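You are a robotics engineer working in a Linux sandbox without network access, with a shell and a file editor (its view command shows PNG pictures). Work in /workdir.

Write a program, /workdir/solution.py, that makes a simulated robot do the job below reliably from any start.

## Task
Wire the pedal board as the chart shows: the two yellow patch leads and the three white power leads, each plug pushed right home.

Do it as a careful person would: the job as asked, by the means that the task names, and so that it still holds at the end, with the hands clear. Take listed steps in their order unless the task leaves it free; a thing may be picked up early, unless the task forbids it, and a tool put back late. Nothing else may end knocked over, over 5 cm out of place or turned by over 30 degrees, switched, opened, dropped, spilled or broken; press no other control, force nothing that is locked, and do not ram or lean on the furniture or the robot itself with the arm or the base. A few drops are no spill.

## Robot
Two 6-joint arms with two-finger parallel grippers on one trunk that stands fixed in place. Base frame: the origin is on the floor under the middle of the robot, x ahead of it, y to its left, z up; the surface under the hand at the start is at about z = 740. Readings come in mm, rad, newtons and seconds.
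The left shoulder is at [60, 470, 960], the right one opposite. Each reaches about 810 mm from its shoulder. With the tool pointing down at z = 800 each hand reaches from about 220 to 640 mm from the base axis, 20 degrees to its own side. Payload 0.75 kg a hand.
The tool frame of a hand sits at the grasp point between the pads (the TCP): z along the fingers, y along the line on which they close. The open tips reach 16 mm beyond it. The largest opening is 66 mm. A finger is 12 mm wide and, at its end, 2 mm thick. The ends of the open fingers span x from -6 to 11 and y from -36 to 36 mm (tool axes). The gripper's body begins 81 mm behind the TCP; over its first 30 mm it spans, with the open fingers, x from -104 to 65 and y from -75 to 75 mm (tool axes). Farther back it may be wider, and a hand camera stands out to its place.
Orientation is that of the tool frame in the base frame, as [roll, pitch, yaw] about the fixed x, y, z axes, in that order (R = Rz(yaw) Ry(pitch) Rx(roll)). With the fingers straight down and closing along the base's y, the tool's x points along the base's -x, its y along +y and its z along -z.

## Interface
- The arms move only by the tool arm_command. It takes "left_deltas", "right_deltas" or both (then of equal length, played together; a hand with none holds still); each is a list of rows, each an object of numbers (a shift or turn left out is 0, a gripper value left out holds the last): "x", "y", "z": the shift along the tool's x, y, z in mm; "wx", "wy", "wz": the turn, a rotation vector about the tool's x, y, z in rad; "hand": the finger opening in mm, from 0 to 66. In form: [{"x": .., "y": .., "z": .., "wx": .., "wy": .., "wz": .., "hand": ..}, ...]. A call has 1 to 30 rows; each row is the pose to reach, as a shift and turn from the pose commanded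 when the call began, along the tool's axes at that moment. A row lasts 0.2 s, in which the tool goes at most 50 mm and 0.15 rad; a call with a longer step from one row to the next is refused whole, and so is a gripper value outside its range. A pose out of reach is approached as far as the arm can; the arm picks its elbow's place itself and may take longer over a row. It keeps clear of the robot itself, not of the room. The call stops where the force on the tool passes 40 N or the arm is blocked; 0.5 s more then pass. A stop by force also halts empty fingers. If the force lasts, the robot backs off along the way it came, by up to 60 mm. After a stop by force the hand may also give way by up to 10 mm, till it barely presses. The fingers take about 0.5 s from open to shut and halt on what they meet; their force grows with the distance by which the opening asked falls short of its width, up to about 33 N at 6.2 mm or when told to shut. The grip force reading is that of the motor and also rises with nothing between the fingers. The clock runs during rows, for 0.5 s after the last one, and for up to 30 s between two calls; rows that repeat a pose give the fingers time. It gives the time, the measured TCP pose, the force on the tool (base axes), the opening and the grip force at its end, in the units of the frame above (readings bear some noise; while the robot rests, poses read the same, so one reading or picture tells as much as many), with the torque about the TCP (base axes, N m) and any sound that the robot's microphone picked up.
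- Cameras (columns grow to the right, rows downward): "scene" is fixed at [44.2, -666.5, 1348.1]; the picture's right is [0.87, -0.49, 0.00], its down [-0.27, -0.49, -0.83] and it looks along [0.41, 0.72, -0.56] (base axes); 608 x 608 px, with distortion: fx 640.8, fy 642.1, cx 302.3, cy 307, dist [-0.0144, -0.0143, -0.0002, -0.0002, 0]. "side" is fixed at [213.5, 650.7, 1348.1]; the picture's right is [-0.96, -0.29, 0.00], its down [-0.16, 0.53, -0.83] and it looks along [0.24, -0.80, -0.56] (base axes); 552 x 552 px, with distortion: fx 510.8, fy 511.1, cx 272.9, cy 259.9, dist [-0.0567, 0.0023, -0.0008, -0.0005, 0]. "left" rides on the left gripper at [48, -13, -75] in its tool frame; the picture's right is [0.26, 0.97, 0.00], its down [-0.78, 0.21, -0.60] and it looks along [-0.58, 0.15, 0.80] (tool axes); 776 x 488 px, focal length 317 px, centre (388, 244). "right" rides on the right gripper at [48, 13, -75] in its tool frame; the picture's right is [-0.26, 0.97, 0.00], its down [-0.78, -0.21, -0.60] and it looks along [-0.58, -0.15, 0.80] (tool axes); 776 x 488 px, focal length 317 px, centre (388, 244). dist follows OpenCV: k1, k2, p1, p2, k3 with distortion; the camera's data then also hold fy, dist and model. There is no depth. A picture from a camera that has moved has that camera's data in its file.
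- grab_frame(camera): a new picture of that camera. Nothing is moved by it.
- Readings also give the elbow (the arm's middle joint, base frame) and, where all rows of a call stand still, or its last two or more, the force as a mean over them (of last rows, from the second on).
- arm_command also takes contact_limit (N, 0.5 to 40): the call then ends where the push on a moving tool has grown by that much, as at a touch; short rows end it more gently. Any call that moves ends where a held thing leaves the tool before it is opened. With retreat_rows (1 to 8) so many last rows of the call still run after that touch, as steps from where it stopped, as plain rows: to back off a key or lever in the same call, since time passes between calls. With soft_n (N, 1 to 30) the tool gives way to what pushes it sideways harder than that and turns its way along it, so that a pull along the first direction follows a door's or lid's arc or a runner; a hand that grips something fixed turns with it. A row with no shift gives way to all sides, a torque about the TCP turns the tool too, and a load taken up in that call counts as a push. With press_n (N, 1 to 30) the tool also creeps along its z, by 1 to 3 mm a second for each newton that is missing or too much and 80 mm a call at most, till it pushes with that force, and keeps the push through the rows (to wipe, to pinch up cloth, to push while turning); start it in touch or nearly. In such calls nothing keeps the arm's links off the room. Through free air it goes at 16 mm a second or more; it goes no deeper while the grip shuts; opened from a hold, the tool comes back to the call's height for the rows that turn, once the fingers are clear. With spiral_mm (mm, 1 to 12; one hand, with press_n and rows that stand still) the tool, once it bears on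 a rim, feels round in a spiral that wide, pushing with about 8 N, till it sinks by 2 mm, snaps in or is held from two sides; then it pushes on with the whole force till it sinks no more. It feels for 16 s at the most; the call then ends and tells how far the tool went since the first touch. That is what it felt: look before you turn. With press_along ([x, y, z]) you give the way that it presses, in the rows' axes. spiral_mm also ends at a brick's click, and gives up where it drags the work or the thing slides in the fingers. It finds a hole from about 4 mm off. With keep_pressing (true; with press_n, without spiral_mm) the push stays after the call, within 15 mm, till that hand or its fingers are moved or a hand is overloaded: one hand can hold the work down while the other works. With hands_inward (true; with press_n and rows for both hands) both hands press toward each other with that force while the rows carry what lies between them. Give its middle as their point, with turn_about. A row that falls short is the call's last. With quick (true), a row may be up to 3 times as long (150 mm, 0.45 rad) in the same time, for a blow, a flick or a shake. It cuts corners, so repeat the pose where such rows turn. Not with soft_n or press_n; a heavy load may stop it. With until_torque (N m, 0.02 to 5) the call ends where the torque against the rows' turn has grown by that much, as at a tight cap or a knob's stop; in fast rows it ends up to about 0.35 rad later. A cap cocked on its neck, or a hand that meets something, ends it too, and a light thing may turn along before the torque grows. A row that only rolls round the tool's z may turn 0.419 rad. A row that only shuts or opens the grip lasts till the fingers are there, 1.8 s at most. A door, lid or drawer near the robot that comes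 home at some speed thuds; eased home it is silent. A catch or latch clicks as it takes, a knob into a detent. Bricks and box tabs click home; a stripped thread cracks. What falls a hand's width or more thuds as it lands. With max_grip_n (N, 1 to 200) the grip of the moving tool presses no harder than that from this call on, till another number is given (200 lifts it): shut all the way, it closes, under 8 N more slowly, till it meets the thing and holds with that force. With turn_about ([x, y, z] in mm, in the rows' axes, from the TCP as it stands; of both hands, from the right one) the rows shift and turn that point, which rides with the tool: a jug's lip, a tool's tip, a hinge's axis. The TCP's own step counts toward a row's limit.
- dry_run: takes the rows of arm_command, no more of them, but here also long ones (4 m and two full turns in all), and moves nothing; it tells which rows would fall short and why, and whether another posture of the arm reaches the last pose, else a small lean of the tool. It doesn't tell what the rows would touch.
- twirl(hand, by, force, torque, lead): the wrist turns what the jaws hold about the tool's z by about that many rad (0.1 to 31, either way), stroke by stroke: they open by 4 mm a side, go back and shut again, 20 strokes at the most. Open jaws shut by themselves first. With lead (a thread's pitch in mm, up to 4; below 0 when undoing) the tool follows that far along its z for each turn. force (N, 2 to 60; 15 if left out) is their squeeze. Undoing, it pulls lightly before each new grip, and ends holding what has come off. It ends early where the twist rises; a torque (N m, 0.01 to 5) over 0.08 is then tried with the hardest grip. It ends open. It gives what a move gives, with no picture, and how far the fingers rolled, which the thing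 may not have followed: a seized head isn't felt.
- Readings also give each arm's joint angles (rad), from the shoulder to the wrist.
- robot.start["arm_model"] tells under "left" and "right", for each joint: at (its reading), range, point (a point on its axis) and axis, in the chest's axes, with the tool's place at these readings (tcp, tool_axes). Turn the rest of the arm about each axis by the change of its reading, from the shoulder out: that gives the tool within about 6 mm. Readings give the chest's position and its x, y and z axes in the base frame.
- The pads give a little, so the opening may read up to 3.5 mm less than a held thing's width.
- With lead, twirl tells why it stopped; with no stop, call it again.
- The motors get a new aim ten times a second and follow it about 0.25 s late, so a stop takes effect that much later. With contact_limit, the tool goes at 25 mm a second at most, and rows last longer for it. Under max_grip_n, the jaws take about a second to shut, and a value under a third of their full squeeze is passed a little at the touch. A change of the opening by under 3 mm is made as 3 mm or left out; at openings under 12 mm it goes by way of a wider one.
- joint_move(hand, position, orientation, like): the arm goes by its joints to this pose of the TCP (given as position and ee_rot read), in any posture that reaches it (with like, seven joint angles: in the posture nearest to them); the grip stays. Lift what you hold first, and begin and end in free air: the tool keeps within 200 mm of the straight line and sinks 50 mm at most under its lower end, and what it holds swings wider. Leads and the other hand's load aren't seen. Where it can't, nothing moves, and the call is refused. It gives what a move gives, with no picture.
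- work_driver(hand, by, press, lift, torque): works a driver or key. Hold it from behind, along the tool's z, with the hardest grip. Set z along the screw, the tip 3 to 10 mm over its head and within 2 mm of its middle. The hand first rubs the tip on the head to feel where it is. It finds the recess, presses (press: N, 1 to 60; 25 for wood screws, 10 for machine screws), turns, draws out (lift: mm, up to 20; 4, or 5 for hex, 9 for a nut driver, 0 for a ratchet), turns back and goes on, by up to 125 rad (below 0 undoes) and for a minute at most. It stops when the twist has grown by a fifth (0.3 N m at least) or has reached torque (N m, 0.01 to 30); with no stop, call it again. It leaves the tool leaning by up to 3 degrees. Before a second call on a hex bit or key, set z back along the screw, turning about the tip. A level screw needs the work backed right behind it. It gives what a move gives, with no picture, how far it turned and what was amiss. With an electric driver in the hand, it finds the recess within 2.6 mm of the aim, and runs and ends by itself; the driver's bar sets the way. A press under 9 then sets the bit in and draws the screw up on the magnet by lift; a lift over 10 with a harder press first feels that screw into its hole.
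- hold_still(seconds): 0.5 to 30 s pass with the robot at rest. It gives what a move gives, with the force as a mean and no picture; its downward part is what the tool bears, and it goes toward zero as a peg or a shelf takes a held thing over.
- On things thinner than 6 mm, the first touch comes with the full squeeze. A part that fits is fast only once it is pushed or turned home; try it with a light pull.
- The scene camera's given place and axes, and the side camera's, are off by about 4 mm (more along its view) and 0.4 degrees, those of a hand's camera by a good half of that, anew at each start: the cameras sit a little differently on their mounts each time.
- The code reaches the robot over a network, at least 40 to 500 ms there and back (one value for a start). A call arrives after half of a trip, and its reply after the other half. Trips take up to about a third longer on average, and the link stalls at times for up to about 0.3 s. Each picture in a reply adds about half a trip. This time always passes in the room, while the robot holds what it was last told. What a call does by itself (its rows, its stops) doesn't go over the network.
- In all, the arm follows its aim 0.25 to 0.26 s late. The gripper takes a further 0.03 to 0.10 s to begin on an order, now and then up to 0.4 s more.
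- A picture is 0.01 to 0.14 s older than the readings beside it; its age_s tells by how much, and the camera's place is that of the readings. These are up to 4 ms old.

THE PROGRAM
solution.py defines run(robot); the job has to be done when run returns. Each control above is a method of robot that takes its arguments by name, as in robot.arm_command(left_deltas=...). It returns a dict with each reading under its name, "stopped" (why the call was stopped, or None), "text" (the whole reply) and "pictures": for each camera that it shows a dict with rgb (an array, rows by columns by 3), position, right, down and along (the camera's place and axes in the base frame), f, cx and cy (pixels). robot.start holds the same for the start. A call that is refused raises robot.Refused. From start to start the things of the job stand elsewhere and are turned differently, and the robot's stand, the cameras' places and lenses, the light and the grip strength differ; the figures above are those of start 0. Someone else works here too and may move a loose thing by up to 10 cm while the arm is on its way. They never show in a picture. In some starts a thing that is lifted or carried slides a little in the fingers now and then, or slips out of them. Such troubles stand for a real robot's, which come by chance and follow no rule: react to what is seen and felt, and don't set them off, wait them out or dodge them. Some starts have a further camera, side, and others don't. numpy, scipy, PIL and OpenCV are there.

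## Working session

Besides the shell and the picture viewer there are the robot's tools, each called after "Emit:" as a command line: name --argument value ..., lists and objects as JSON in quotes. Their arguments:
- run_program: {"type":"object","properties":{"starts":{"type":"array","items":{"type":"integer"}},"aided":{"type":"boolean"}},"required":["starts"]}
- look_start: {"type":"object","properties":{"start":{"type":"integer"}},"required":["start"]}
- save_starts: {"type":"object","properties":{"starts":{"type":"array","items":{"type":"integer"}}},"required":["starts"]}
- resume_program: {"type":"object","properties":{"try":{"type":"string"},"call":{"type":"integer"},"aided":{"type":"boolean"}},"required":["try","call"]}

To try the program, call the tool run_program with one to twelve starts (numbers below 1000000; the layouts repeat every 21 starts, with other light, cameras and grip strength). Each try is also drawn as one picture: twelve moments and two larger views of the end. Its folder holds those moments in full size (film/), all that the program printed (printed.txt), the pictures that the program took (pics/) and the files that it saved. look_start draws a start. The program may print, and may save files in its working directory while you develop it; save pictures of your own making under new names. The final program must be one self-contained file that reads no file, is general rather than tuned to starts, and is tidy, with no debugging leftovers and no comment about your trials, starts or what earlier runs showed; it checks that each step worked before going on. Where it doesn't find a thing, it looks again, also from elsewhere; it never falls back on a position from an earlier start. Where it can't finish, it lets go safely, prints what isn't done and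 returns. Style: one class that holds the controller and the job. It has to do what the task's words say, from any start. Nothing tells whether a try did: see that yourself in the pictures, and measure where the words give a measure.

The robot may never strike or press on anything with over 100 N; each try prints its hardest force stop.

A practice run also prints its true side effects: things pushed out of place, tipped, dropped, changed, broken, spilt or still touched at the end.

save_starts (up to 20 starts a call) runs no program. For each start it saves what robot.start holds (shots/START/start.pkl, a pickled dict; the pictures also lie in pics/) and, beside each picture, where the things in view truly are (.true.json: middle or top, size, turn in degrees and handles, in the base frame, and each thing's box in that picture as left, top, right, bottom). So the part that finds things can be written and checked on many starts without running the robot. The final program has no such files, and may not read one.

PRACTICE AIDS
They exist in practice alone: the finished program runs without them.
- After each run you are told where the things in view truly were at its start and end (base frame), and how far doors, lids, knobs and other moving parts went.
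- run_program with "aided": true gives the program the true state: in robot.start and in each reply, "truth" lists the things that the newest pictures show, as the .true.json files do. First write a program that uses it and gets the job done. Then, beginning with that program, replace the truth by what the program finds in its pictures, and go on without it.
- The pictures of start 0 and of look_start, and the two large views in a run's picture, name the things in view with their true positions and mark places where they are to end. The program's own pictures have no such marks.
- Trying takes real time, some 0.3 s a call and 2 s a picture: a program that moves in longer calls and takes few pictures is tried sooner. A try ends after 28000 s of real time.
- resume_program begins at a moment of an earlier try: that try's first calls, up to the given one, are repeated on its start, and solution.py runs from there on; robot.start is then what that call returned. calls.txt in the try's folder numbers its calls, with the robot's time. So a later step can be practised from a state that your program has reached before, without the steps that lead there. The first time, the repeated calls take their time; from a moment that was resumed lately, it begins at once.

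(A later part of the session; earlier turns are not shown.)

```bash
cd /workdir; cat dev.py; cat a8.py; cat rp.py; ls runs; grep -v '^    ' runs/019_start0/log.txt | cut -c1-200 | head -150
```

```text
# ======================= development harness =======================
import pickle, time, os, traceback, sys, builtins
np.set_printoptions(linewidth=200, suppress=True, precision=1)
LOG = open('log.txt', 'w')
def print(*a): builtins.print(*a, file=LOG, flush=True)
f = lambda v, n=1: '[' + ' '.join(f'{x:.{n}f}' for x in v) + ']'
class Proxy:
    def __init__(self, robot):
        self.r = robot; self.start = robot.start; self.Refused = robot.Refused; self.log = []; self.n = 0; self.top = 0
    def __getattr__(self, name):
        def call(**kw):
            out = getattr(self.r, name)(**kw); self.n += 1
            self.log.append((self.n, name, kw if name != 'arm_command' else list(kw), {k: v for k, v in out.items() if k not in ('pictures', 'text')}))
            if out.get('stopped'): print('! STOP', self.n, out['stopped'])
            for l in out.get('text', '').split('\n'):
                if not l.startswith(('left', 'right', 'chest', 't:', 'taken', 'stop')) and l.strip(): print('! TEXT', self.n, l[:200])
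            return out
        return call
class Dev(PedalBoardWirer):
    def look(self, hand, *a, **k):
        before = self.tool(hand); B = PedalBoardWirer.look
        try: self.rgb = B(self, hand, *a, **k)
        finally:
            d = twist(before, self.tool(hand))
            print(f'    look {self.robot.n} {hand} m={self.matches} tcp', f(self.tool(hand)[:3, 3]), 'corr', f(d[:3]), f(d[3:] * 1000, 0), 'board', f(self.state[:3]), round(self.state[3] * 1000, 1))
            self.robot.log[-1][3]['est'] = dict(hand=hand, camera=self.camera(hand), tool=self.tool(hand), state=self.state.copy(), mount=self.mount(hand), width=self.reading[hand + '_grip_width'], board=self.board(), tilt=self.arms[hand].tilt)
        return self.rgb
    def find_board(self, hand, rgb):
        ok = super().find_board(hand, rgb); print('  find_board', self.robot.n, hand, ok, f(self.state[:3]), round(self.state[3] * 1000, 1)); return ok
    def fit_fingers(self, hand, rgb):
        share = super().fit_fingers(hand, rgb); print('  fingers', hand, round(share, 2), f(self.state[MOUNT[hand]][:3]), f(self.state[MOUNT[hand]][3:] * 1000)); return share
    def fit_plug(self, camera, image, kind, guess, spread, reaches, *a, **k):
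        out = super().fit_plug(camera, image, kind, guess, spread, reaches, *a, **k); pose, share = out[:2]
        if reaches[0] > 4:
            uv, n = self.plug_outline(camera, kind, pose[:3], self.heading(pose[3], pose[4]))
            c = np.int32(np.clip(uv.mean(0), [110, 110], [665, 377]))
            I = cv2.resize(self.rgb[c[1] - 110:c[1] + 110, c[0] - 110:c[0] + 110, ::-1], None, fx=2, fy=2, interpolation=cv2.INTER_CUBIC)
            for u in (uv - c + 110.5) * 2 - .5: cv2.circle(I, np.int32(u * 16), 18, (0, 0, 255), -1, cv2.LINE_AA, 4)
            I = np.ascontiguousarray(I[::-1, ::-1]); cv2.putText(I, f'{self.robot.n} {share:.2f}', (5, 25), 0, .9, (0, 255, 0), 2)
            cv2.imwrite(f'fit{self.robot.n:03d}.jpg', I)
            print('     fit', kind, f(pose[:3]), f(np.degrees(pose[3:])), round(share, 2))
        return out
    def survey(self, *a):
        P = super().survey(*a); print('     seen', *[f'{p.kind[0]}{f([p.pose[0], p.pose[1], np.degrees(p.pose[3])], 0)}{p.share:.2f}/{p.score:.0f}' for p in self.distinct(P)]); return P
    def find_leads(self):
        super().find_leads()
        for p in self.plugs: print('  plan', p.kind, f([p.pose[0], p.pose[1], np.degrees(p.pose[3])], 0), p.socket, SOCKETS[p.socket])
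    def wire(self, plug):
        self.save(str(self.robot.n)); print(f'WIRE {self.robot.n} {plug.socket} {SOCKETS[plug.socket]} real {time.time() - T0:.0f}')
        try: return super().wire(plug)
        except Setback as e: print('! SETBACK', self.robot.n, e); raise
    def pick(self, hand, plug, tilt):
        print(f' PICK {self.robot.n} {hand} tilt {np.degrees(tilt):.0f} at', f([plug.pose[0], plug.pose[1], np.degrees(plug.pose[3])], 0))
        try: super().pick(hand, plug, tilt)
        finally: self.show(hand, '   picked')
    def lay(self, hand, plug, pose, *a):
        print(f' LAY {self.robot.n}', f(pose)); super().lay(hand, plug, pose, *a)
    def enter(self, hand, plug):
        self.cur = plug; print(f' ENTER {self.robot.n} q', f(self.arms[hand].q, 2)); super().enter(hand, plug)
    def push_home(self, hand, plug, *a, **k):
        self.cur = plug; ok = super().push_home(hand, plug, *a, **k); self.show(hand, f' HOME {ok}', True); return ok
    def press(self, hand, force, *a, **k):
        if not getattr(self, 'pressing', 0): self.show(hand, '      at  ', True)
        self.pressing = force
        ok = super().press(hand, force, *a, **k); self.show(hand, f'      F {force:2.0f}', True); return ok
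    def save(self, name):
        d = {k: v for k, v in self.__dict__.items() if k not in ('robot', 'rgb', 'landmarks')}
        d['reading'] = {k: v for k, v in d['reading'].items() if k != 'pictures'}
        pickle.dump(d, open(f'ck_{name}.pkl', 'wb'))
    @classmethod
    def load(cls, robot, run, n):
        j = cls.__new__(cls); j.__dict__.update(pickle.load(open(f'/workdir/runs/{run}/ck_{n}.pkl', 'rb'))); j.robot = robot; robot.n = n
        j.landmarks = j.draw_landmarks()
        return j
    def show(self, hand, tag='', tip=False):
        r = self.reading; arm = self.arms[hand]
        P = self.held(hand) @ frame(place=[TIP[self.cur.kind], 0, 0]) if tip else self.tool(hand)
        print(tag, self.robot.n, f(P[:3, 3] - ([0, SOCKETS[self.cur.socket], 0] if tip else 0)), f(np.degrees([P[1, 0], P[2, 0]])) if tip else '', 'F', f(self.board()[:3, :3].T @ r[hand + '_contact_force']), 'w', r[hand + '_grip_width'], r[hand + '_grasp_force'])
def run(robot):
    global T0
    p = Proxy(robot); T0 = time.time()
    try: experiment(p)
    except Exception: print(traceback.format_exc())
    pickle.dump(p.log, open('log.pkl', 'wb')); print('END real', round(time.time() - T0), 'calls', p.n)
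def experiment(robot):
    Dev(robot).run()
from rp import *
from job import *
j=blank(PedalBoardWirer);L=pickle.load(open('tmp/lay.pkl','rb'))
def wrist(h,T):
    s=np.array([60,470 if h=='left' else -470,960]);w=T[:3,3]-200*T[:3,2]-s;d=norm(w)
    if d>597: return None
    r=unit(w*[1,1,0]);el=np.arctan2(w[2],norm(w[:2]))-np.arccos((300**2+d*d-305.9**2)/600/d)
    f=r*np.cos(el)+EZ*np.sin(el);dn=r*np.sin(el)-EZ*np.cos(el);side=np.cross(EZ,r);z=T[:3,2]
    return np.arctan2(z@side,z@dn),np.arccos(z@f)
def ok(h,p,yaw,z):
    s=''
    for t in (10,20,30,40,50):
        w=wrist(h,j.posed([*p,z],np.radians(t),np.radians(yaw)))
        s+='.' if w is None else 's' if w[1]<.25 else 'f' if abs(w[0])>2.2 else str(t//10)
    return s
for s in range(21):
    B,P=L[s];R=rot(EZ*np.radians(B[2]))[:2,:2]
    print(s,np.array(B).round(),'sock',' '.join(f"{ok('left',B[:2]+R@[-15,y],B[2],796)}|{ok('right',B[:2]+R@[-15,y],B[2],796)}" for y in(195,155,105,65,25,-25,-65,-105,-155,-195)))
    print('       plugs     ',' '.join(f"{k[0]}{ok('left',np.array(c[:2])-8*j.heading(np.radians(y))[:2],y,758)}|{ok('right',np.array(c[:2])-8*j.heading(np.radians(y))[:2],y,758)}" for k,c,y in P))
import pickle,glob,numpy as np,cv2,os,json
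np.set_printoptions(linewidth=200,suppress=True,precision=2)
def looks(run):
    run=glob.glob(f'/workdir/runs/{run:03d}_*')[0]
    log=pickle.load(open(run+'/log.pkl','rb'));files=[f for f in sorted(glob.glob(run+'/pics/*.png'),key=lambda f:int(os.path.basename(f).split('_')[0])) if not os.path.basename(f).startswith('000')]
    G=[l for l in log if l[1]=='grab_frame'];files=files[-len(G):]
    return {l[0]:dict(l[3].get('est',{}),file=f,truth=l[3].get('truth'),cam=l[2]['camera']) for l,f in zip(G,files)}
def rgb(l): return np.ascontiguousarray(cv2.imread(l['file'])[...,::-1])
def blank(cls,s=0):
    class R: start=pickle.load(open(f'/workdir/shots/{s}/start.pkl','rb'))
    return cls(R())
003_start0
004_start21
005_start2
006_start0
007_start0
008_start0
009_start0
010_start0
011_start0
012_start0
013_start0
014_start0
015_start0
016_start0
017_start0
018_start0
019_start0
  fingers left 0.89 [-0.8 -1.5 3.2] [0.8 0.3 0.5]
  find_board 0 left True [0.6 -78.2 1.5] -23.2
  fingers right 0.86 [2.5 -1.1 0.2] [2.3 1.7 -1.6]
  find_board 0 right True [4.8 -73.2 2.3] -1.4
  plan yellow [-52 -76 342] CHORUS OUT -105.0
  plan yellow [-68 -121 341] DELAY IN -155.0
  plan yellow [-72 145 3] FUZZ OUT 155.0
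  plan yellow [-70 97 4] CHORUS IN -25.0
  plan white [-57 53 352] FUZZ 9 V 195.0
  plan white [-64 5 352] POWER 9 V 105.0
  plan white [-92 -208 6] POWER 12 V 65.0
  plan white [-86 -254 6] DELAY 12 V -195.0
  plan white [-56 238 2] POWER 18 V 25.0
  plan white [-55 190 2] CHORUS 18 V -65.0
WIRE 10 CHORUS OUT -105.0 real 47
 PICK 15 right tilt 40 at [-52 -76 341]
   picked 22 [-67.8 -67.1 -28.7]  F [-2.0 -4.0 1.8] w 12.7 33.2
 ENTER 22 q [0.98 0.87 1.40 -0.90 0.91 1.88]
! TEXT 44 heard: snap
 HOME True 48 [31.0 0.0 0.8] [-0.1 0.9] F [-6.0 -3.5 2.8] w 12.6 33.0
WIRE 50 DELAY IN -155.0 real 160
 PICK 56 right tilt 40 at [-29 -140 3]
   picked 63 [-47.2 -139.5 -28.2]  F [-2.4 -1.2 1.6] w 12.6 33.1
 ENTER 63 q [0.78 0.68 1.83 -1.39 0.45 1.95]
! TEXT 85 heard: snap
 HOME True 88 [30.7 -0.3 0.0] [-0.6 -0.5] F [-8.1 -6.3 4.4] w 12.6 33.2
WIRE 90 FUZZ OUT 155.0 real 269
 PICK 93 left tilt 40 at [-72 145 3]
   picked 100 [-90.9 142.1 -28.7]  F [0.2 0.1 2.9] w 12.6 32.9
 ENTER 100 q [0.99 0.74 1.69 -1.16 0.64 1.95]
! TEXT 123 heard: snap
 HOME True 126 [30.7 0.3 0.3] [0.4 -0.3] F [-2.0 2.7 2.2] w 12.6 32.6
WIRE 128 CHORUS IN -25.0 real 371
 PICK 130 left tilt 50 at [-51 75 337]
   picked 138 [-69.1 83.0 -29.1]  F [-1.8 2.5 3.4] w 12.6 33.2
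 LAY 138 [-100.0 -20.0 -39.0 0.0 0.0]
WIRE 142 CHORUS IN -25.0 real 424
 PICK 145 right tilt 30 at [-102 -29 306]
   picked 153 [-110.4 -16.6 -27.5]  F [1.7 1.6 2.8] w 12.6 32.9
 ENTER 153 q [1.04 1.16 0.73 -0.48 1.50 2.04]
! STOP 175 stopped in row 3 (right hand): the arm was blocked; the commanded pose is now the measured one
! TEXT 175 stops so far: 1
! TEXT 176 stops so far: 1
 HOME False 177 [23.5 -0.1 0.3] [0.1 -0.2] F [-0.5 -1.6 -3.0] w 12.6 32.9
! TEXT 178 stops so far: 1
! TEXT 179 stops so far: 1
! TEXT 180 stops so far: 1
! TEXT 181 stops so far: 1
! TEXT 182 stops so far: 1
! TEXT 183 stops so far: 1
! TEXT 184 stops so far: 1
! TEXT 185 stops so far: 1
 HOME True 186 [29.1 -0.2 -0.1] [-0.1 -0.9] F [0.8 -0.7 -4.4] w 12.6 32.9
! TEXT 187 stops so far: 1
! TEXT 188 stops so far: 1
WIRE 188 POWER 9 V 105.0 real 539
! TEXT 189 stops so far: 1
! TEXT 191 stops so far: 1
 PICK 192 right tilt 0 at [-91 9 171]
! TEXT 193 stops so far: 1
! TEXT 194 stops so far: 1
! TEXT 195 stops so far: 1
! TEXT 197 stops so far: 1
! TEXT 199 stops so far: 1
! TEXT 200 stops so far: 1
! TEXT 201 stops so far: 1
   picked 201 [-75.5 7.1 -30.4]  F [0.2 -0.3 2.6] w 9.5 33.0
 LAY 201 [-100.0 0.0 -40.5 0.0 0.0]
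! TEXT 202 stops so far: 1
! TEXT 203 stops so far: 1
! TEXT 204 stops so far: 1
! TEXT 205 stops so far: 1
! TEXT 206 stops so far: 1
WIRE 206 POWER 9 V 105.0 real 623
! TEXT 207 stops so far: 1
! TEXT 209 stops so far: 1
! TEXT 211 stops so far: 1
! TEXT 212 stops so far: 1
! SETBACK 213 the plug is out of reach
POWER 9 V: the plug is out of reach
WIRE 213 POWER 9 V 105.0 real 646
! TEXT 214 stops so far: 1
! TEXT 215 stops so far: 1
! TEXT 217 stops so far: 1
! TEXT 219 stops so far: 1
! TEXT 220 stops so far: 1
! SETBACK 221 the plug is out of reach
POWER 9 V: the plug is out of reach
WIRE 221 POWER 9 V 105.0 real 677
! TEXT 222 stops so far: 1
! TEXT 223 stops so far: 1
! TEXT 225 stops so far: 1
! TEXT 227 stops so far: 1
! TEXT 228 stops so far: 1
! SETBACK 229 the plug is out of reach
POWER 9 V: the plug is out of reach
WIRE 229 FUZZ 9 V 195.0 real 704
! TEXT 230 stops so far: 1
! TEXT 232 stops so far: 1
! TEXT 234 stops so far: 1
! TEXT 235 stops so far: 1
 PICK 236 left tilt 30 at [-44 50 318]
! TEXT 237 stops so far: 1
! TEXT 238 stops so far: 1
! TEXT 240 stops so far: 1
! TEXT 242 stops so far: 1
! TEXT 243 stops so far: 1
! TEXT 244 stops so far: 1
   picked 244 [-57.0 57.6 -28.2]  F [-2.8 2.0 3.6] w 9.6 33.3
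 ENTER 244 q [0.86 0.85 1.36 -0.16 0.41 0.23]
! TEXT 245 stops so far: 1
! TEXT 247 stops so far: 1
! TEXT 249 stops so far: 1
! TEXT 250 stops so far: 1
! TEXT 251 stops so far: 1
! TEXT 252 stops so far: 1
! TEXT 253 stops so far: 1
! TEXT 254 stops so far: 1
! TEXT 255 stops so far: 1
! TEXT 256 stops so far: 1
! TEXT 257 stops so far: 1
! TEXT 258 stops so far: 1
! TEXT 259 heard: snap
! TEXT 259 stops so far: 1
! TEXT 260 stops so far: 1
! TEXT 261 stops so far: 1
! TEXT 262 stops so far: 1
 HOME True 263 [10.6 0.3 -0.3] [0.5 -0.4] F [-6.1 5.2 8.1] w 9.8 32.7
! TEXT 264 stops so far: 1
! TEXT 265 stops so far: 1
WIRE 265 DELAY 12 V -195.0 real 795
! TEXT 266 stops so far: 1
! TEXT 268 stops so far: 1
! TEXT 269 stops so far: 1
 PICK 270 right tilt 30 at [-87 -255 5]
! TEXT 271 stops so far: 1
! TEXT 273 stops so far: 1
! TEXT 275 stops so far: 1
! TEXT 276 stops so far: 1
! TEXT 277 stops so far: 1
   picked 277 [-101.9 -254.8 -29.1]  F [0.5 -0.5 1.6] w 9.8 33.1
 ENTER 277 q [0.57 0.45 2.24 -1.64 0.23 2.03]
! TEXT 278 stops so far: 1
! TEXT 280 stops so far: 1
! TEXT 282 stops so far: 1
! TEXT 283 stops so far: 1
! TEXT 284 stops so far: 1
! TEXT 285 stops so far: 1
! TEXT 286 stops so far: 1
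! TEXT 287 stops so far: 1
```

```bash
cd /workdir; grep -v 'stops so far' runs/019_start0/log.txt | cut -c1-170 | sed -n '1,140p'
```

```text
  fingers left 0.89 [-0.8 -1.5 3.2] [0.8 0.3 0.5]
  find_board 0 left True [0.6 -78.2 1.5] -23.2
  fingers right 0.86 [2.5 -1.1 0.2] [2.3 1.7 -1.6]
  find_board 0 right True [4.8 -73.2 2.3] -1.4
    look 3 left m=10 tcp [-105.6 199.4 144.8] corr [5.3 0.4 3.8] [-10 14 3] board [1.0 -71.4 1.9] 9.4
     seen y[-69 97 3]1.00/179 w[-55 190 2]0.98/182 w[-57 53 351]0.95/184 y[-72 145 3]1.00/169 w[-56 238 2]0.95/172 w[-64 5 351]0.93/176
    look 5 left m=16 tcp [-110.6 69.0 140.0] corr [1.5 -0.3 0.4] [4 -0 2] board [-0.6 -70.7 3.5] -1.5
     seen w[-57 53 352]1.00/189 w[-64 5 352]0.98/188 y[-68 -121 340]1.00/179 w[-55 189 2]0.98/180 y[-52 -76 340]1.00/175 y[-72 145 4]1.00/169 y[-69 97 3]1.00/166 w[-57 23
    look 8 right m=13 tcp [-109.6 -69.6 139.9] corr [0.1 0.6 0.3] [1 -3 -1] board [-0.7 -70.8 4.1] -2.2
     seen y[-52 -76 342]1.00/191 y[-70 97 4]1.00/183 w[-64 5 352]0.91/194 y[-68 -121 341]1.00/176 w[-57 53 353]0.89/188 y[-72 145 4]0.98/164 w[-92 -207 7]0.89/162 w[-86 -
    look 10 right m=10 tcp [-109.8 -199.3 138.7] corr [0.5 0.1 0.4] [2 0 -0] board [-0.6 -70.6 4.4] -3.5
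     seen y[-68 -121 341]1.00/181 y[-52 -76 341]0.98/179 w[-92 -208 6]0.89/176 w[-64 5 353]0.84/160 w[-86 -255 6]0.89/148
  plan yellow [-52 -76 342] CHORUS OUT -105.0
  plan yellow [-68 -121 341] DELAY IN -155.0
  plan yellow [-72 145 3] FUZZ OUT 155.0
  plan yellow [-70 97 4] CHORUS IN -25.0
  plan white [-57 53 352] FUZZ 9 V 195.0
  plan white [-64 5 352] POWER 9 V 105.0
  plan white [-92 -208 6] POWER 12 V 65.0
  plan white [-86 -254 6] DELAY 12 V -195.0
  plan white [-56 238 2] POWER 18 V 25.0
  plan white [-55 190 2] CHORUS 18 V -65.0
WIRE 10 CHORUS OUT -105.0 real 47
    look 12 left m=13 tcp [-123.7 146.6 141.0] corr [0.1 0.4 -0.3] [-0 0 2] board [-0.7 -70.6 4.4] -3.7
     seen y[-52 -75 340]1.00/182 y[-69 97 4]1.00/182 y[-72 145 3]0.98/173
    look 15 right m=17 tcp [-119.2 -119.5 138.4] corr [0.2 0.3 -0.1] [-1 0 -2] board [-0.9 -71.0 4.1] -3.3
     seen y[-52 -76 341]1.00/195 y[-69 97 4]1.00/172 y[-68 -121 341]1.00/168
 PICK 15 right tilt 40 at [-52 -76 341]
    look 17 right m=4 tcp [-66.8 -69.7 29.7] corr [2.2 -0.8 0.5] [-4 -1 -9] board [-1.4 -71.6 5.5] -2.7
     fit yellow [-51.9 -75.4 -39.4] [340.6 1.3] 0.91
    look 19 right m=2 tcp [-68.3 -68.7 -6.7] corr [-0.1 -0.1 -0.2] [-0 0 -1] board [-1.3 -71.5 5.3] -2.8
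     fit yellow [-52.2 -75.0 -39.3] [340.4 0.3] 1.0
   picked 22 [-67.8 -67.1 -28.7]  F [-2.0 -4.0 1.8] w 12.7 33.2
 ENTER 22 q [0.98 0.87 1.40 -0.90 0.91 1.88]
    look 24 right m=11 tcp [-63.6 -106.1 37.7] corr [-0.3 -0.2 0.1] [-3 -1 1] board [-0.6 -71.0 5.3] 0.4
     fit yellow [16.9 0.1 -9.8] [-0.6 2.4] 0.64
    look 26 right m=4 tcp [-56.0 -104.0 12.0] corr [-0.0 0.5 0.4] [1 -1 2] board [-0.6 -71.0 5.6] 0.2
     fit yellow [17.2 -0.1 -10.0] [-0.7 2.4] 0.77
      at   29 [-0.3 -0.0 -0.4] [-0.0 -0.1] F [-3.2 -2.3 1.2] w 12.7 32.8
      F  4 30 [2.8 -1.9 0.3] [0.0 -0.0] F [-3.5 -2.0 1.0] w 12.7 32.6
      F  7 31 [3.9 -1.0 0.5] [0.5 -0.0] F [-6.3 1.0 -0.5] w 12.6 33.4
      F 10 32 [7.4 -0.7 0.7] [0.4 0.2] F [-4.8 1.0 -1.3] w 12.6 33.0
      F 10 33 [11.0 -0.9 0.6] [0.3 0.2] F [-8.7 -0.6 0.0] w 12.6 33.5
      F 10 34 [13.1 -0.9 0.7] [-0.1 0.1] F [-12.0 -3.3 1.4] w 12.6 33.3
      F 10 35 [16.2 -0.6 0.6] [-0.1 0.1] F [-10.9 -2.5 1.0] w 12.6 32.6
      F 10 36 [18.7 -0.9 0.6] [-0.1 0.2] F [-11.1 -2.4 0.0] w 12.6 33.0
      F 10 37 [18.9 -0.8 0.3] [-0.2 0.0] F [-16.0 -5.2 3.3] w 12.6 32.5
      F 12 38 [19.0 -0.7 0.1] [-0.3 -0.1] F [-18.9 -4.5 4.2] w 12.6 32.6
      F 14 39 [19.3 -0.6 -0.1] [-0.3 -0.2] F [-19.7 -4.1 4.1] w 12.6 33.0
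      F 16 40 [20.7 -0.7 -0.1] [-0.4 -0.1] F [-20.7 -4.2 4.7] w 12.6 33.2
      F 18 41 [21.1 -0.6 -0.3] [-0.3 -0.2] F [-22.5 -1.9 3.0] w 12.6 32.9
      F 20 42 [22.0 -0.7 -0.5] [-0.3 -0.3] F [-23.2 -0.1 3.2] w 12.6 33.5
      F 22 43 [25.9 -0.7 -0.7] [-0.2 -0.1] F [-19.3 1.9 0.3] w 12.6 33.6
! TEXT 44 heard: snap
      F 22 44 [31.2 -0.8 -0.2] [-0.1 0.0] F [-14.6 3.5 -2.2] w 12.6 33.6
      F 22 45 [32.0 -0.9 -0.9] [-0.4 -0.4] F [-28.9 -4.6 4.8] w 12.6 32.6
      F 22 46 [32.0 -0.8 -0.9] [-0.5 -0.5] F [-29.4 -4.5 4.9] w 12.6 32.7
      F  0 47 [31.6 -1.0 -0.5] [-0.8 -0.1] F [-6.0 -3.5 2.8] w 12.6 33.0
    look 48 right m=8 tcp [-15.2 -105.1 10.7] corr [-0.1 0.5 0.4] [2 0 1] board [-0.5 -71.3 5.5] -1.7
     fit yellow [16.7 0.0 -9.7] [-0.0 3.4] 0.75
 HOME True 48 [31.0 0.0 0.8] [-0.1 0.9] F [-6.0 -3.5 2.8] w 12.6 33.0
WIRE 50 DELAY IN -155.0 real 160
    look 53 left m=14 tcp [-122.7 144.2 139.8] corr [-0.1 -0.2 0.1] [-1 -1 0] board [-0.4 -71.4 5.5] -2.1
     seen y[-69 97 3]1.00/182 y[-72 145 4]1.00/174
    look 56 right m=16 tcp [-119.2 -121.0 139.8] corr [-0.1 -0.0 -0.6] [-1 1 -1] board [-0.4 -71.4 5.5] -1.6
     seen y[-69 97 4]1.00/170 y[-29 -140 3]1.00/170
 PICK 56 right tilt 40 at [-29 -140 3]
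    look 58 right m=10 tcp [-45.2 -139.2 29.2] corr [0.1 0.1 0.4] [0 -1 1] board [-0.5 -71.5 5.5] -1.9
     fit yellow [-28.1 -139.8 -39.5] [3.0 1.3] 0.95
    look 60 right m=2 tcp [-46.8 -140.2 -7.0] corr [-0.0 -0.4 -0.0] [-0 2 -1] board [-0.7 -71.6 4.8] -2.5
     fit yellow [-28.5 -139.7 -39.3] [3.0 0.9] 1.0
   picked 63 [-47.2 -139.5 -28.2]  F [-2.4 -1.2 1.6] w 12.6 33.1
 ENTER 63 q [0.78 0.68 1.83 -1.39 0.45 1.95]
    look 65 right m=10 tcp [-62.3 -154.5 40.5] corr [-0.2 0.0 -0.1] [0 0 0] board [-0.7 -71.6 4.9] -2.5
     fit yellow [18.5 0.0 -10.9] [-0.1 0.8] 0.75
    look 67 right m=5 tcp [-59.2 -155.6 9.6] corr [0.2 0.1 0.4] [2 -0 -1] board [-0.8 -71.7 4.9] -2.7
     fit yellow [18.6 0.1 -10.9] [-0.0 0.9] 0.75
      at   70 [-0.7 0.0 -1.3] [-0.1 -0.1] F [-1.8 -2.6 1.8] w 12.6 33.0
      F  4 71 [2.2 -1.8 -0.2] [-0.4 0.1] F [-4.0 -1.1 1.9] w 12.6 33.0
      F  7 72 [4.3 -0.3 0.1] [0.4 -0.0] F [-3.3 1.7 -1.3] w 12.6 32.8
      F 10 73 [7.9 -0.4 0.1] [0.2 0.1] F [-5.7 1.2 -1.9] w 12.6 32.6
      F 10 74 [11.5 -0.5 0.4] [0.2 0.2] F [-7.8 -0.3 -0.9] w 12.6 32.7
      F 10 75 [14.5 -0.3 0.3] [0.2 0.1] F [-8.6 0.6 -1.5] w 12.6 32.9
      F 10 76 [17.3 -0.4 0.3] [0.2 0.1] F [-7.9 0.3 -1.1] w 12.6 32.8
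      F 10 77 [19.0 -0.3 0.4] [0.1 0.1] F [-10.9 -2.0 1.7] w 12.6 32.8
      F 10 78 [19.3 -0.3 0.3] [-0.1 -0.0] F [-12.6 -2.9 1.0] w 12.6 33.4
      F 12 79 [19.6 -0.4 0.0] [-0.0 -0.1] F [-14.6 -1.7 2.9] w 12.6 32.6
      F 14 80 [20.7 -0.4 0.2] [-0.3 -0.2] F [-18.9 -2.4 4.9] w 12.6 33.1
      F 16 81 [21.2 -0.3 0.0] [-0.3 -0.2] F [-20.4 -3.0 3.4] w 12.6 33.1
      F 18 82 [22.0 -0.4 0.1] [-0.1 -0.2] F [-16.6 -0.6 1.4] w 12.6 33.3
      F 20 83 [26.5 -0.5 0.2] [-0.0 0.1] F [-14.4 1.4 -1.6] w 12.6 33.1
      F 20 84 [29.6 -0.4 -0.1] [-0.0 -0.1] F [-16.4 1.1 -1.4] w 12.6 33.0
! TEXT 85 heard: snap
      F 20 85 [31.2 -0.5 -0.1] [-0.0 0.0] F [-19.7 -0.4 1.0] w 12.6 33.0
      F 20 86 [31.4 -0.5 -0.3] [-0.1 -0.2] F [-24.8 -2.4 3.7] w 12.6 32.7
      F  0 87 [31.1 -0.8 0.1] [-0.6 -0.0] F [-8.1 -6.3 4.4] w 12.6 33.2
    look 88 right m=4 tcp [-17.4 -155.0 11.5] corr [-0.1 0.4 0.3] [1 0 1] board [-0.6 -72.0 4.7] -3.8
     fit yellow [18.3 0.1 -10.8] [-0.1 0.4] 0.75
 HOME True 88 [30.7 -0.3 0.0] [-0.6 -0.5] F [-8.1 -6.3 4.4] w 12.6 33.2
WIRE 90 FUZZ OUT 155.0 real 269
    look 93 left m=18 tcp [-119.8 97.1 138.0] corr [0.6 -0.0 -0.5] [0 -1 -2] board [-0.9 -71.9 4.7] -2.4
     seen y[-69 97 4]1.00/170 y[-72 145 3]1.00/166
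 PICK 93 left tilt 40 at [-72 145 3]
    look 95 left m=5 tcp [-85.3 145.0 27.5] corr [2.4 2.5 0.0] [5 2 12] board [-1.5 -71.1 4.8] -1.5
     fit yellow [-71.9 144.4 -39.5] [3.8 0.8] 0.82
    look 97 left m=4 tcp [-89.3 143.1 -9.0] corr [0.1 0.2 0.1] [-0 0 -0] board [-1.7 -71.0 4.8] -0.7
     fit yellow [-71.9 144.5 -39.6] [3.8 0.7] 1.0
   picked 100 [-90.9 142.1 -28.7]  F [0.2 0.1 2.9] w 12.6 32.9
 ENTER 100 q [0.99 0.74 1.69 -1.16 0.64 1.95]
    look 102 left m=8 tcp [-62.9 154.5 40.8] corr [-0.2 -0.2 0.4] [-0 -1 -3] board [-1.7 -71.1 5.1] -0.3
     fit yellow [18.2 -0.1 -9.7] [-0.1 1.2] 0.77
    look 104 left m=4 tcp [-57.6 150.5 11.3] corr [0.3 0.0 -0.0] [-1 -0 1] board [-1.7 -71.1 5.1] -0.2
     fit yellow [18.3 -0.1 -9.5] [-0.1 1.8] 0.82
      at   107 [0.3 -1.9 1.0] [0.1 -0.0] F [-3.2 3.1 1.1] w 12.6 32.8
      F  4 108 [3.2 0.7 0.6] [0.3 0.1] F [-2.4 1.2 -0.2] w 12.6 32.5
      F  7 109 [4.3 0.4 0.2] [-0.1 0.1] F [-4.8 0.2 -1.3] w 12.6 33.5
      F 10 110 [7.8 0.9 0.2] [-0.4 0.0] F [-5.9 -1.2 -2.1] w 12.6 32.8
      F 10 111 [10.9 1.0 -0.0] [-0.2 -0.0] F [-8.3 -0.2 -1.9] w 12.6 33.2
      F 10 112 [13.8 0.9 0.1] [-0.0 0.0] F [-8.2 0.3 0.0] w 12.6 32.7
      F 10 113 [16.0 0.9 -0.1] [-0.1 0.0] F [-8.1 -0.1 -0.4] w 12.6 33.0
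      F 10 114 [18.2 0.7 0.2] [0.1 -0.0] F [-12.9 3.0 2.0] w 12.6 33.0
      F 10 115 [18.4 0.6 0.0] [0.1 -0.2] F [-13.1 3.1 2.0] w 12.6 33.2
      F 12 116 [19.2 0.7 0.0] [0.2 -0.1] F [-13.4 1.1 2.9] w 12.6 32.7
      F 14 117 [19.5 0.8 -0.0] [0.2 -0.1] F [-15.8 0.4 1.3] w 12.6 33.6
      F 16 118 [19.9 0.7 -0.3] [0.1 -0.2] F [-19.1 2.4 2.1] w 12.6 32.4
      F 18 119 [20.5 0.9 -0.3] [0.2 -0.1] F [-19.8 1.1 2.3] w 12.6 33.0
      F 20 120 [22.7 1.0 -0.3] [0.1 0.1] F [-16.5 -0.6 -0.5] w 12.6 32.9
      F 20 121 [25.1 0.8 -0.1] [0.1 0.2] F [-15.6 -1.7 -0.9] w 12.6 33.1
      F 20 122 [27.7 1.0 -0.2] [0.1 0.3] F [-15.1 -2.5 -1.7] w 12.6 33.0
! TEXT 123 heard: snap
      F 20 123 [31.0 1.0 -0.1] [-0.1 0.3] F [-16.8 -1.1 -0.4] w 12.6 32.5
      F 20 124 [31.1 1.1 -0.2] [0.1 0.0] F [-23.1 2.6 2.2] w 12.6 32.8
      F  0 125 [30.8 0.5 -0.2] [0.2 -0.1] F [-2.0 2.7 2.2] w 12.6 32.6
    look 126 left m=4 tcp [-16.9 155.2 10.5] corr [0.3 -0.3 0.6] [-2 -0 1] board [-2.0 -71.0 5.1] -0.5
     fit yellow [17.9 -0.1 -9.5] [0.1 1.5] 0.77
 HOME True 126 [30.7 0.3 0.3] [0.4 -0.3] F [-2.0 2.7 2.2] w 12.6 32.6
WIRE 128 CHORUS IN -25.0 real 371
    look 130 left m=17 tcp [-120.1 97.5 138.6] corr [-0.7 -0.6 -0.3] [-1 2 -1] board [-1.9 -70.9 5.1] -0.8
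     seen y[-51 75 337]1.00/182
 PICK 130 left tilt 50 at [-51 75 337]
```

View /workdir/start0/pics/000_scene.png

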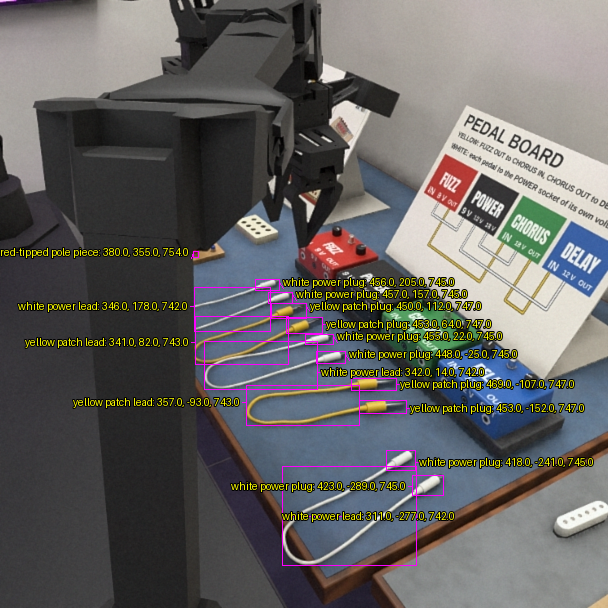

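```bash
cd /workdir; grep -v 'stops so far' runs/019_start0/log.txt | cut -c1-150 | sed -n '140,400p' | grep -v '    look' 
```

```text
 PICK 130 left tilt 50 at [-51 75 337]
     fit yellow [-50.4 74.7 -39.4] [337.2 0.7] 0.86
     fit yellow [-50.6 74.5 -39.6] [337.2 0.6] 1.0
   picked 138 [-69.1 83.0 -29.1]  F [-1.8 2.5 3.4] w 12.6 33.2
 LAY 138 [-100.0 -20.0 -39.0 0.0 0.0]
WIRE 142 CHORUS IN -25.0 real 424
     seen y[-102 -29 306]1.00/170
 PICK 145 right tilt 30 at [-102 -29 306]
     fit yellow [-102.2 -29.0 -39.4] [306.5 -1.7] 1.0
     fit yellow [-102.5 -28.6 -39.6] [306.5 -2.1] 1.0
   picked 153 [-110.4 -16.6 -27.5]  F [1.7 1.6 2.8] w 12.6 32.9
 ENTER 153 q [1.04 1.16 0.73 -0.48 1.50 2.04]
     fit yellow [14.4 0.0 -12.1] [-0.1 -1.6] 0.82
     fit yellow [14.6 0.0 -12.2] [-0.0 -1.6] 0.77
      at   160 [1.1 0.6 1.4] [0.0 0.2] F [-3.6 -4.0 0.3] w 12.6 33.3
      F  4 161 [3.0 -0.7 1.8] [-0.2 0.1] F [-3.8 -1.2 -0.2] w 12.6 32.9
      F  7 162 [4.0 -0.7 0.9] [0.1 -0.2] F [-7.7 -2.3 -0.6] w 12.6 33.0
      F 10 163 [8.0 -0.9 0.9] [0.3 -0.0] F [-7.7 0.9 -3.4] w 12.6 33.4
      F 10 164 [11.6 -0.9 0.8] [0.1 0.0] F [-10.2 -1.6 -1.4] w 12.6 33.4
      F 10 165 [13.4 -0.7 0.7] [-0.3 -0.2] F [-12.7 -3.0 0.5] w 12.6 33.4
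      F 10 166 [16.0 -0.9 0.6] [-0.1 -0.1] F [-11.6 -3.3 0.1] w 12.6 32.8
      F 10 167 [17.7 -0.6 0.6] [-0.2 -0.2] F [-14.5 -4.3 0.6] w 12.6 33.5
      F 10 168 [17.9 -0.5 0.5] [-0.3 -0.3] F [-17.5 -6.5 1.7] w 12.6 33.1
      F 12 169 [18.1 -0.6 0.4] [-0.4 -0.4] F [-16.7 -6.1 2.1] w 12.6 32.8
      F 14 170 [18.8 -0.5 0.1] [-0.4 -0.4] F [-18.4 -4.5 2.4] w 12.6 33.5
      F 16 171 [19.2 -0.4 -0.0] [-0.4 -0.4] F [-20.7 -3.7 2.3] w 12.6 33.2
      F 18 172 [19.4 -0.4 -0.4] [-0.4 -0.6] F [-24.3 -7.3 2.2] w 12.6 33.2
      F 20 173 [21.1 -0.4 -0.5] [-0.3 -0.5] F [-19.9 -1.1 0.8] w 12.6 33.2
      F 20 174 [21.4 -0.5 -0.5] [-0.3 -0.5] F [-22.5 -3.3 1.3] w 12.6 32.9
! STOP 175 stopped in row 3 (right hand): the arm was blocked; the commanded pose is now the measured one
      F 22 175 [24.0 -1.0 0.1] [-0.2 -0.2] F [3.2 2.0 -1.0] w 12.6 33.6
      F  0 176 [23.9 -1.0 0.2] [-0.1 -0.2] F [-0.5 -1.6 -3.0] w 12.6 32.9
     fit yellow [14.2 0.1 -12.2] [0.1 -1.7] 0.82
 HOME False 177 [23.5 -0.1 0.3] [0.1 -0.2] F [-0.5 -1.6 -3.0] w 12.6 32.9
      at   177 [23.5 -0.1 0.3] [0.1 -0.2] F [-0.5 -1.6 -3.0] w 12.6 32.9
      F 10 178 [23.8 0.0 -0.0] [-0.1 -0.3] F [-13.9 -3.7 -0.3] w 12.6 33.2
      F 12 179 [23.8 0.0 -0.0] [-0.1 -0.3] F [-13.0 -2.9 -1.4] w 12.6 33.1
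      F 14 180 [25.0 0.4 0.1] [-0.3 -0.2] F [-12.6 0.7 -1.2] w 12.6 32.9
      F 16 181 [26.0 0.2 0.1] [-0.3 -0.2] F [-14.0 -0.1 -2.0] w 12.6 33.4
      F 18 182 [26.8 0.2 -0.0] [0.1 -0.1] F [-15.6 1.4 -3.0] w 12.6 33.0
      F 20 183 [29.1 0.1 -0.0] [0.1 -0.0] F [-12.4 6.0 -4.0] w 12.6 33.1
      F 20 184 [29.4 0.2 0.0] [0.3 0.0] F [-17.1 1.1 -4.9] w 12.6 33.1
      F  0 185 [29.5 -0.2 0.3] [-0.1 -0.1] F [0.8 -0.7 -4.4] w 12.6 32.9
     fit yellow [13.7 0.2 -12.1] [-0.0 -2.5] 0.8
 HOME True 186 [29.1 -0.2 -0.1] [-0.1 -0.9] F [0.8 -0.7 -4.4] w 12.6 32.9
WIRE 188 POWER 9 V 105.0 real 539
     seen w[-92 -208 7]0.95/188 w[-87 -255 6]0.95/170 w[-64 5 352]0.89/138
     seen w[-55 190 2]0.93/193 w[-57 53 351]0.93/186 w[-57 238 2]0.95/175 w[-91 9 171]0.82/200
 PICK 192 right tilt 0 at [-91 9 171]
     fit white [-89.8 8.9 -41.8] [171.8 -2.6] 0.84
     fit white [-90.0 9.2 -41.7] [171.6 -2.4] 0.91
   picked 201 [-75.5 7.1 -30.4]  F [0.2 -0.3 2.6] w 9.5 33.0
 LAY 201 [-100.0 0.0 -40.5 0.0 0.0]
WIRE 206 POWER 9 V 105.0 real 623
     seen w[-92 -208 7]0.95/192 w[-87 -255 6]0.95/185
     seen w[-55 190 2]0.95/195 w[-44 50 318]0.95/193 w[-56 238 2]0.98/180
     seen w[-44 50 319]0.82/188 w[-82 188 182]0.80/192 w[-124 -30 230]0.89/160 w[-92 -207 6]0.93/152 w[-87 -255 6]0.80/132
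! SETBACK 213 the plug is out of reach
POWER 9 V: the plug is out of reach
WIRE 213 POWER 9 V 105.0 real 646
     seen w[-55 190 2]0.98/195 w[-44 50 319]0.93/189 w[-56 238 2]0.98/173
     seen w[-92 -208 7]0.95/191 w[-87 -255 6]0.98/186
     seen w[-44 50 319]0.86/186 w[-124 -30 230]0.86/165 w[-87 -255 7]0.95/134 w[-92 -207 6]0.86/142
! SETBACK 221 the plug is out of reach
POWER 9 V: the plug is out of reach
WIRE 221 POWER 9 V 105.0 real 677
     seen w[-55 190 2]0.95/199 w[-44 50 318]0.95/191 w[-56 238 2]0.95/178
     seen w[-92 -208 7]0.95/187 w[-87 -255 6]0.98/176
     seen w[-44 50 319]0.86/169 w[-82 188 183]0.80/174 w[-124 -29 231]0.86/145 w[-93 -207 6]0.80/140 w[-87 -255 6]0.84/127
! SETBACK 229 the plug is out of reach
POWER 9 V: the plug is out of reach
WIRE 229 FUZZ 9 V 195.0 real 704
     seen w[-92 -208 7]0.98/192 w[-87 -255 7]0.91/182
     seen w[-55 190 2]0.98/197 w[-44 50 318]0.93/190 w[-56 238 2]0.98/177
     seen w[-44 50 319]0.93/178 w[-82 188 182]0.84/183 w[-124 -30 231]0.86/149 w[-87 -255 5]0.89/141 w[-92 -207 6]0.82/148
 PICK 236 left tilt 30 at [-44 50 318]
     fit white [-43.9 50.2 -40.9] [318.7 -1.4] 0.95
     fit white [-44.2 50.2 -40.7] [318.9 -0.5] 0.93
   picked 244 [-57.0 57.6 -28.2]  F [-2.8 2.0 3.6] w 9.6 33.3
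 ENTER 244 q [0.86 0.85 1.36 -0.16 0.41 0.23]
     fit white [16.1 -0.3 -11.3] [-0.1 0.7] 0.7
     fit white [16.4 -0.2 -11.4] [0.0 1.0] 0.7
      at   251 [0.2 0.7 0.8] [-0.1 -0.0] F [-3.2 3.6 0.6] w 9.6 32.9
      F  4 252 [0.7 0.4 0.1] [0.1 -0.1] F [-3.3 -0.2 0.7] w 9.8 33.1
      F  7 253 [1.5 0.6 0.1] [-0.1 -0.2] F [-7.8 2.0 -1.0] w 9.6 33.5
      F  9 254 [2.0 0.5 0.1] [0.2 -0.2] F [-7.8 -1.9 0.4] w 9.6 32.7
      F 10 255 [2.3 0.4 -0.1] [-0.2 -0.2] F [-9.1 -0.2 -1.5] w 9.6 33.2
      F 12 256 [3.3 0.6 -0.1] [-0.1 -0.2] F [-11.5 -2.1 -2.2] w 9.6 33.1
      F 14 257 [5.1 0.3 -0.0] [-0.0 -0.0] F [-11.4 -1.7 -1.3] w 9.6 33.0
      F 14 258 [6.1 0.4 -0.1] [0.1 -0.2] F [-14.8 0.8 0.0] w 9.6 33.6
! TEXT 259 heard: snap
      F 16 259 [9.4 0.3 -0.2] [-0.0 -0.2] F [-10.6 -2.9 -5.2] w 9.8 32.7
      F 16 260 [10.5 0.5 -0.1] [0.3 -0.4] F [-18.0 1.8 -0.2] w 9.6 32.8
      F 18 261 [10.5 0.6 -0.2] [0.4 -0.5] F [-19.7 -0.0 3.7] w 9.6 33.5
      F  0 262 [10.5 0.2 -0.1] [0.4 -0.1] F [-6.1 5.2 8.1] w 9.8 32.7
     fit white [16.4 -0.1 -11.6] [0.1 0.7] 0.7
 HOME True 263 [10.6 0.3 -0.3] [0.5 -0.4] F [-6.1 5.2 8.1] w 9.8 32.7
WIRE 265 DELAY 12 V -195.0 real 795
     seen w[-55 190 2]0.95/196 w[-57 238 2]0.98/174
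     seen w[-92 -207 5]0.98/188 w[-114 -41 237]0.93/178 w[-87 -255 5]0.98/165 w[-56 238 3]0.93/162 w[-55 190 3]0.80/176
 PICK 270 right tilt 30 at [-87 -255 5]
     fit white [-86.3 -254.8 -41.6] [5.9 -1.6] 0.98
     fit white [-86.8 -254.7 -41.4] [5.9 -0.5] 0.98
   picked 277 [-101.9 -254.8 -29.1]  F [0.5 -0.5 1.6] w 9.8 33.1
 ENTER 277 q [0.57 0.45 2.24 -1.64 0.23 2.03]
     fit white [15.6 0.1 -10.4] [-0.1 1.3] 0.75
     fit white [15.7 0.1 -10.3] [-0.1 1.8] 0.77
      at   284 [0.5 -0.1 -0.7] [-0.2 0.0] F [-7.7 -2.9 8.2] w 9.6 33.0
      F  4 285 [1.1 -0.3 -0.1] [-0.3 0.2] F [-5.2 0.1 3.2] w 9.6 33.2
      F  7 286 [2.3 -0.2 0.0] [0.1 0.0] F [-7.2 -0.9 0.2] w 9.6 32.3
      F  9 287 [2.8 -0.4 0.2] [0.2 0.0] F [-8.5 -1.1 0.1] w 9.6 32.4
      F 10 288 [4.0 -0.2 0.1] [0.4 -0.0] F [-9.7 -0.5 0.4] w 9.6 33.3
      F 12 289 [5.5 -0.2 -0.0] [-0.3 0.1] F [-11.1 1.1 0.1] w 9.6 32.7
      F 12 290 [5.7 -0.1 -0.1] [-0.3 0.1] F [-13.9 -1.7 1.6] w 9.6 33.1
! TEXT 291 heard: snap
      F 14 291 [8.6 -0.3 0.1] [0.3 0.2] F [-10.5 1.1 -1.4] w 9.6 33.0
      F 14 292 [10.0 -0.3 0.1] [0.3 0.1] F [-13.2 0.5 -1.2] w 9.6 32.6
      F 16 293 [10.1 -0.3 -0.1] [0.2 -0.1] F [-19.2 -1.2 1.2] w 9.6 33.3
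      F  0 294 [10.0 -0.3 0.1] [-0.0 -0.0] F [-4.5 -1.9 3.4] w 9.6 33.3
     fit white [15.8 0.1 -10.5] [-0.2 1.6] 0.73
 HOME True 295 [10.1 -0.3 -0.0] [-0.1 -0.3] F [-4.5 -1.9 3.4] w 9.6 33.3
WIRE 297 POWER 12 V 65.0 real 883
     seen w[-55 190 2]0.95/189 w[-56 238 2]0.95/182
     seen w[-114 -41 238]0.98/166 w[-55 190 2]0.89/146
     seen w[-113 -37 251]0.82/177 w[-45 -207 326]0.82/167
! SETBACK 304 the plug is out of reach
POWER 12 V: the plug is out of reach
WIRE 304 POWER 12 V 65.0 real 898
     seen w[-55 190 2]1.00/192 w[-57 238 2]0.95/169
     seen w[-114 -41 238]0.98/164 w[-55 190 3]0.84/144
     seen w[-112 -37 251]0.84/177 w[-45 -207 326]0.82/160
! SETBACK 311 the plug is out of reach
POWER 12 V: the plug is out of reach
WIRE 311 POWER 12 V 65.0 real 915
     seen w[-55 190 2]0.98/198 w[-56 238 2]0.93/176
     seen w[-114 -41 239]0.98/175 w[-55 190 2]0.86/146
     seen w[-45 -207 326]0.80/163 w[-113 -38 252]0.80/162
! SETBACK 318 the plug is out of reach
POWER 12 V: the plug is out of reach
WIRE 318 POWER 18 V 25.0 real 931
     seen w[-45 -207 326]0.89/163
     seen w[-114 -41 239]0.98/191 w[-55 190 3]0.89/156
     seen w[-57 238 2]0.89/168 w[-55 190 2]0.84/170
! SETBACK 324 the plug is out of reach
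POWER 18 V: the plug is out of reach
WIRE 324 POWER 18 V 25.0 real 948
     seen w[-45 -207 326]0.80/167
     seen w[-114 -41 239]0.95/174 w[-54 190 2]0.84/140
     seen w[-57 238 2]0.91/161 w[-55 190 2]0.84/167
! SETBACK 330 the plug is out of reach
POWER 18 V: the plug is out of reach
WIRE 330 POWER 18 V 25.0 real 963
     seen w[-45 -207 326]0.84/167
     seen w[-114 -41 239]0.95/184 w[-55 190 3]0.89/144
     seen w[-56 238 2]0.84/163 w[-55 190 2]0.84/162
! SETBACK 336 the plug is out of reach
POWER 18 V: the plug is out of reach
WIRE 336 CHORUS 18 V -65.0 real 978
     seen w[-45 -207 326]0.84/159
     seen w[-114 -41 238]0.98/185 w[-55 190 3]0.86/146
     seen w[-55 190 2]0.86/171 w[-57 237 2]0.86/153
 PICK 342 left tilt 30 at [-55 190 2]
     fit white [-54.8 189.4 -41.0] [2.5 -1.3] 0.95
     fit white [-54.8 189.2 -41.0] [2.4 -0.6] 0.98
   picked 352 [-64.2 190.8 -25.6]  F [1.0 -0.1 6.5] w 10.8 33.1
 LAY 352 [-65.0 20.0 -40.5 0.0 0.0]
WIRE 356 CHORUS 18 V -65.0 real 1080
     seen w[-45 -207 326]0.86/172 w[-73 -119 247]0.91/145
     seen w[-57 243 33]0.95/188
     seen w[-45 -207 326]1.00/185 w[-69 16 334]0.84/170 w[-73 -119 248]0.89/138
 PICK 363 right tilt 40 at [-69 16 334]
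     fit white [-68.3 16.3 -41.0] [334.0 -1.8] 0.91
     fit white [-68.8 16.8 -40.5] [333.9 -1.0] 0.98
   picked 373 [-81.8 25.9 -25.6]  F [1.4 3.4 1.3] w 9.2 33.0
 ENTER 373 q [1.09 1.20 0.69 -0.72 1.31 1.75]
     fit white [15.9 0.2 -15.1] [-0.2 -0.1] 0.91
     fit white [16.0 0.2 -15.1] [-0.2 0.1] 0.89
      at   380 [-0.0 0.1 1.9] [-0.0 0.1] F [-3.3 -3.9 1.7] w 9.4 33.1
      F  4 381 [1.0 -1.0 1.6] [-0.2 -0.0] F [-4.5 -1.7 -0.1] w 9.4 32.9
      F  7 382 [1.3 -0.2 1.0] [0.2 -0.2] F [-5.0 0.4 0.0] w 9.4 33.2
      F  9 383 [2.0 -0.1 1.2] [0.0 -0.2] F [-7.7 -1.3 0.0] w 9.4 33.0
      F  0 384 [2.0 0.1 1.2] [-0.2 -0.1] F [-2.9 -3.4 1.3] w 9.4 32.9
     fit white [15.5 0.2 -15.1] [-0.0 0.0] 0.89
      at   390 [-0.1 -0.1 1.0] [0.2 -0.1] F [-4.0 -4.9 1.6] w 9.6 33.1
      F  4 391 [0.6 -0.2 1.3] [-0.0 -0.2] F [-5.8 -2.2 -1.0] w 9.6 32.7
      F  7 392 [0.9 -0.2 1.3] [-0.1 -0.1] F [-7.5 -0.7 -1.4] w 9.6 32.8
      F  9 393 [1.3 0.0 1.2] [0.1 -0.1] F [-9.3 -1.3 -1.2] w 9.6 33.1
      F  0 394 [0.8 0.2 1.2] [0.0 -0.3] F [-3.6 -3.5 0.7] w 9.6 33.3
     fit white [16.0 0.1 -16.0] [-0.3 -1.7] 0.93
      at   400 [0.4 -1.0 0.5] [-0.0 -0.0] F [-1.1 0.2 -0.9] w 9.6 32.6
      F  4 401 [0.7 -0.3 0.3] [0.1 -0.1] F [-4.8 1.1 -0.4] w 9.6 33.2
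      F  7 402 [1.1 -0.1 0.4] [0.0 -0.0] F [-7.9 -1.0 -0.7] w 9.6 33.1
```

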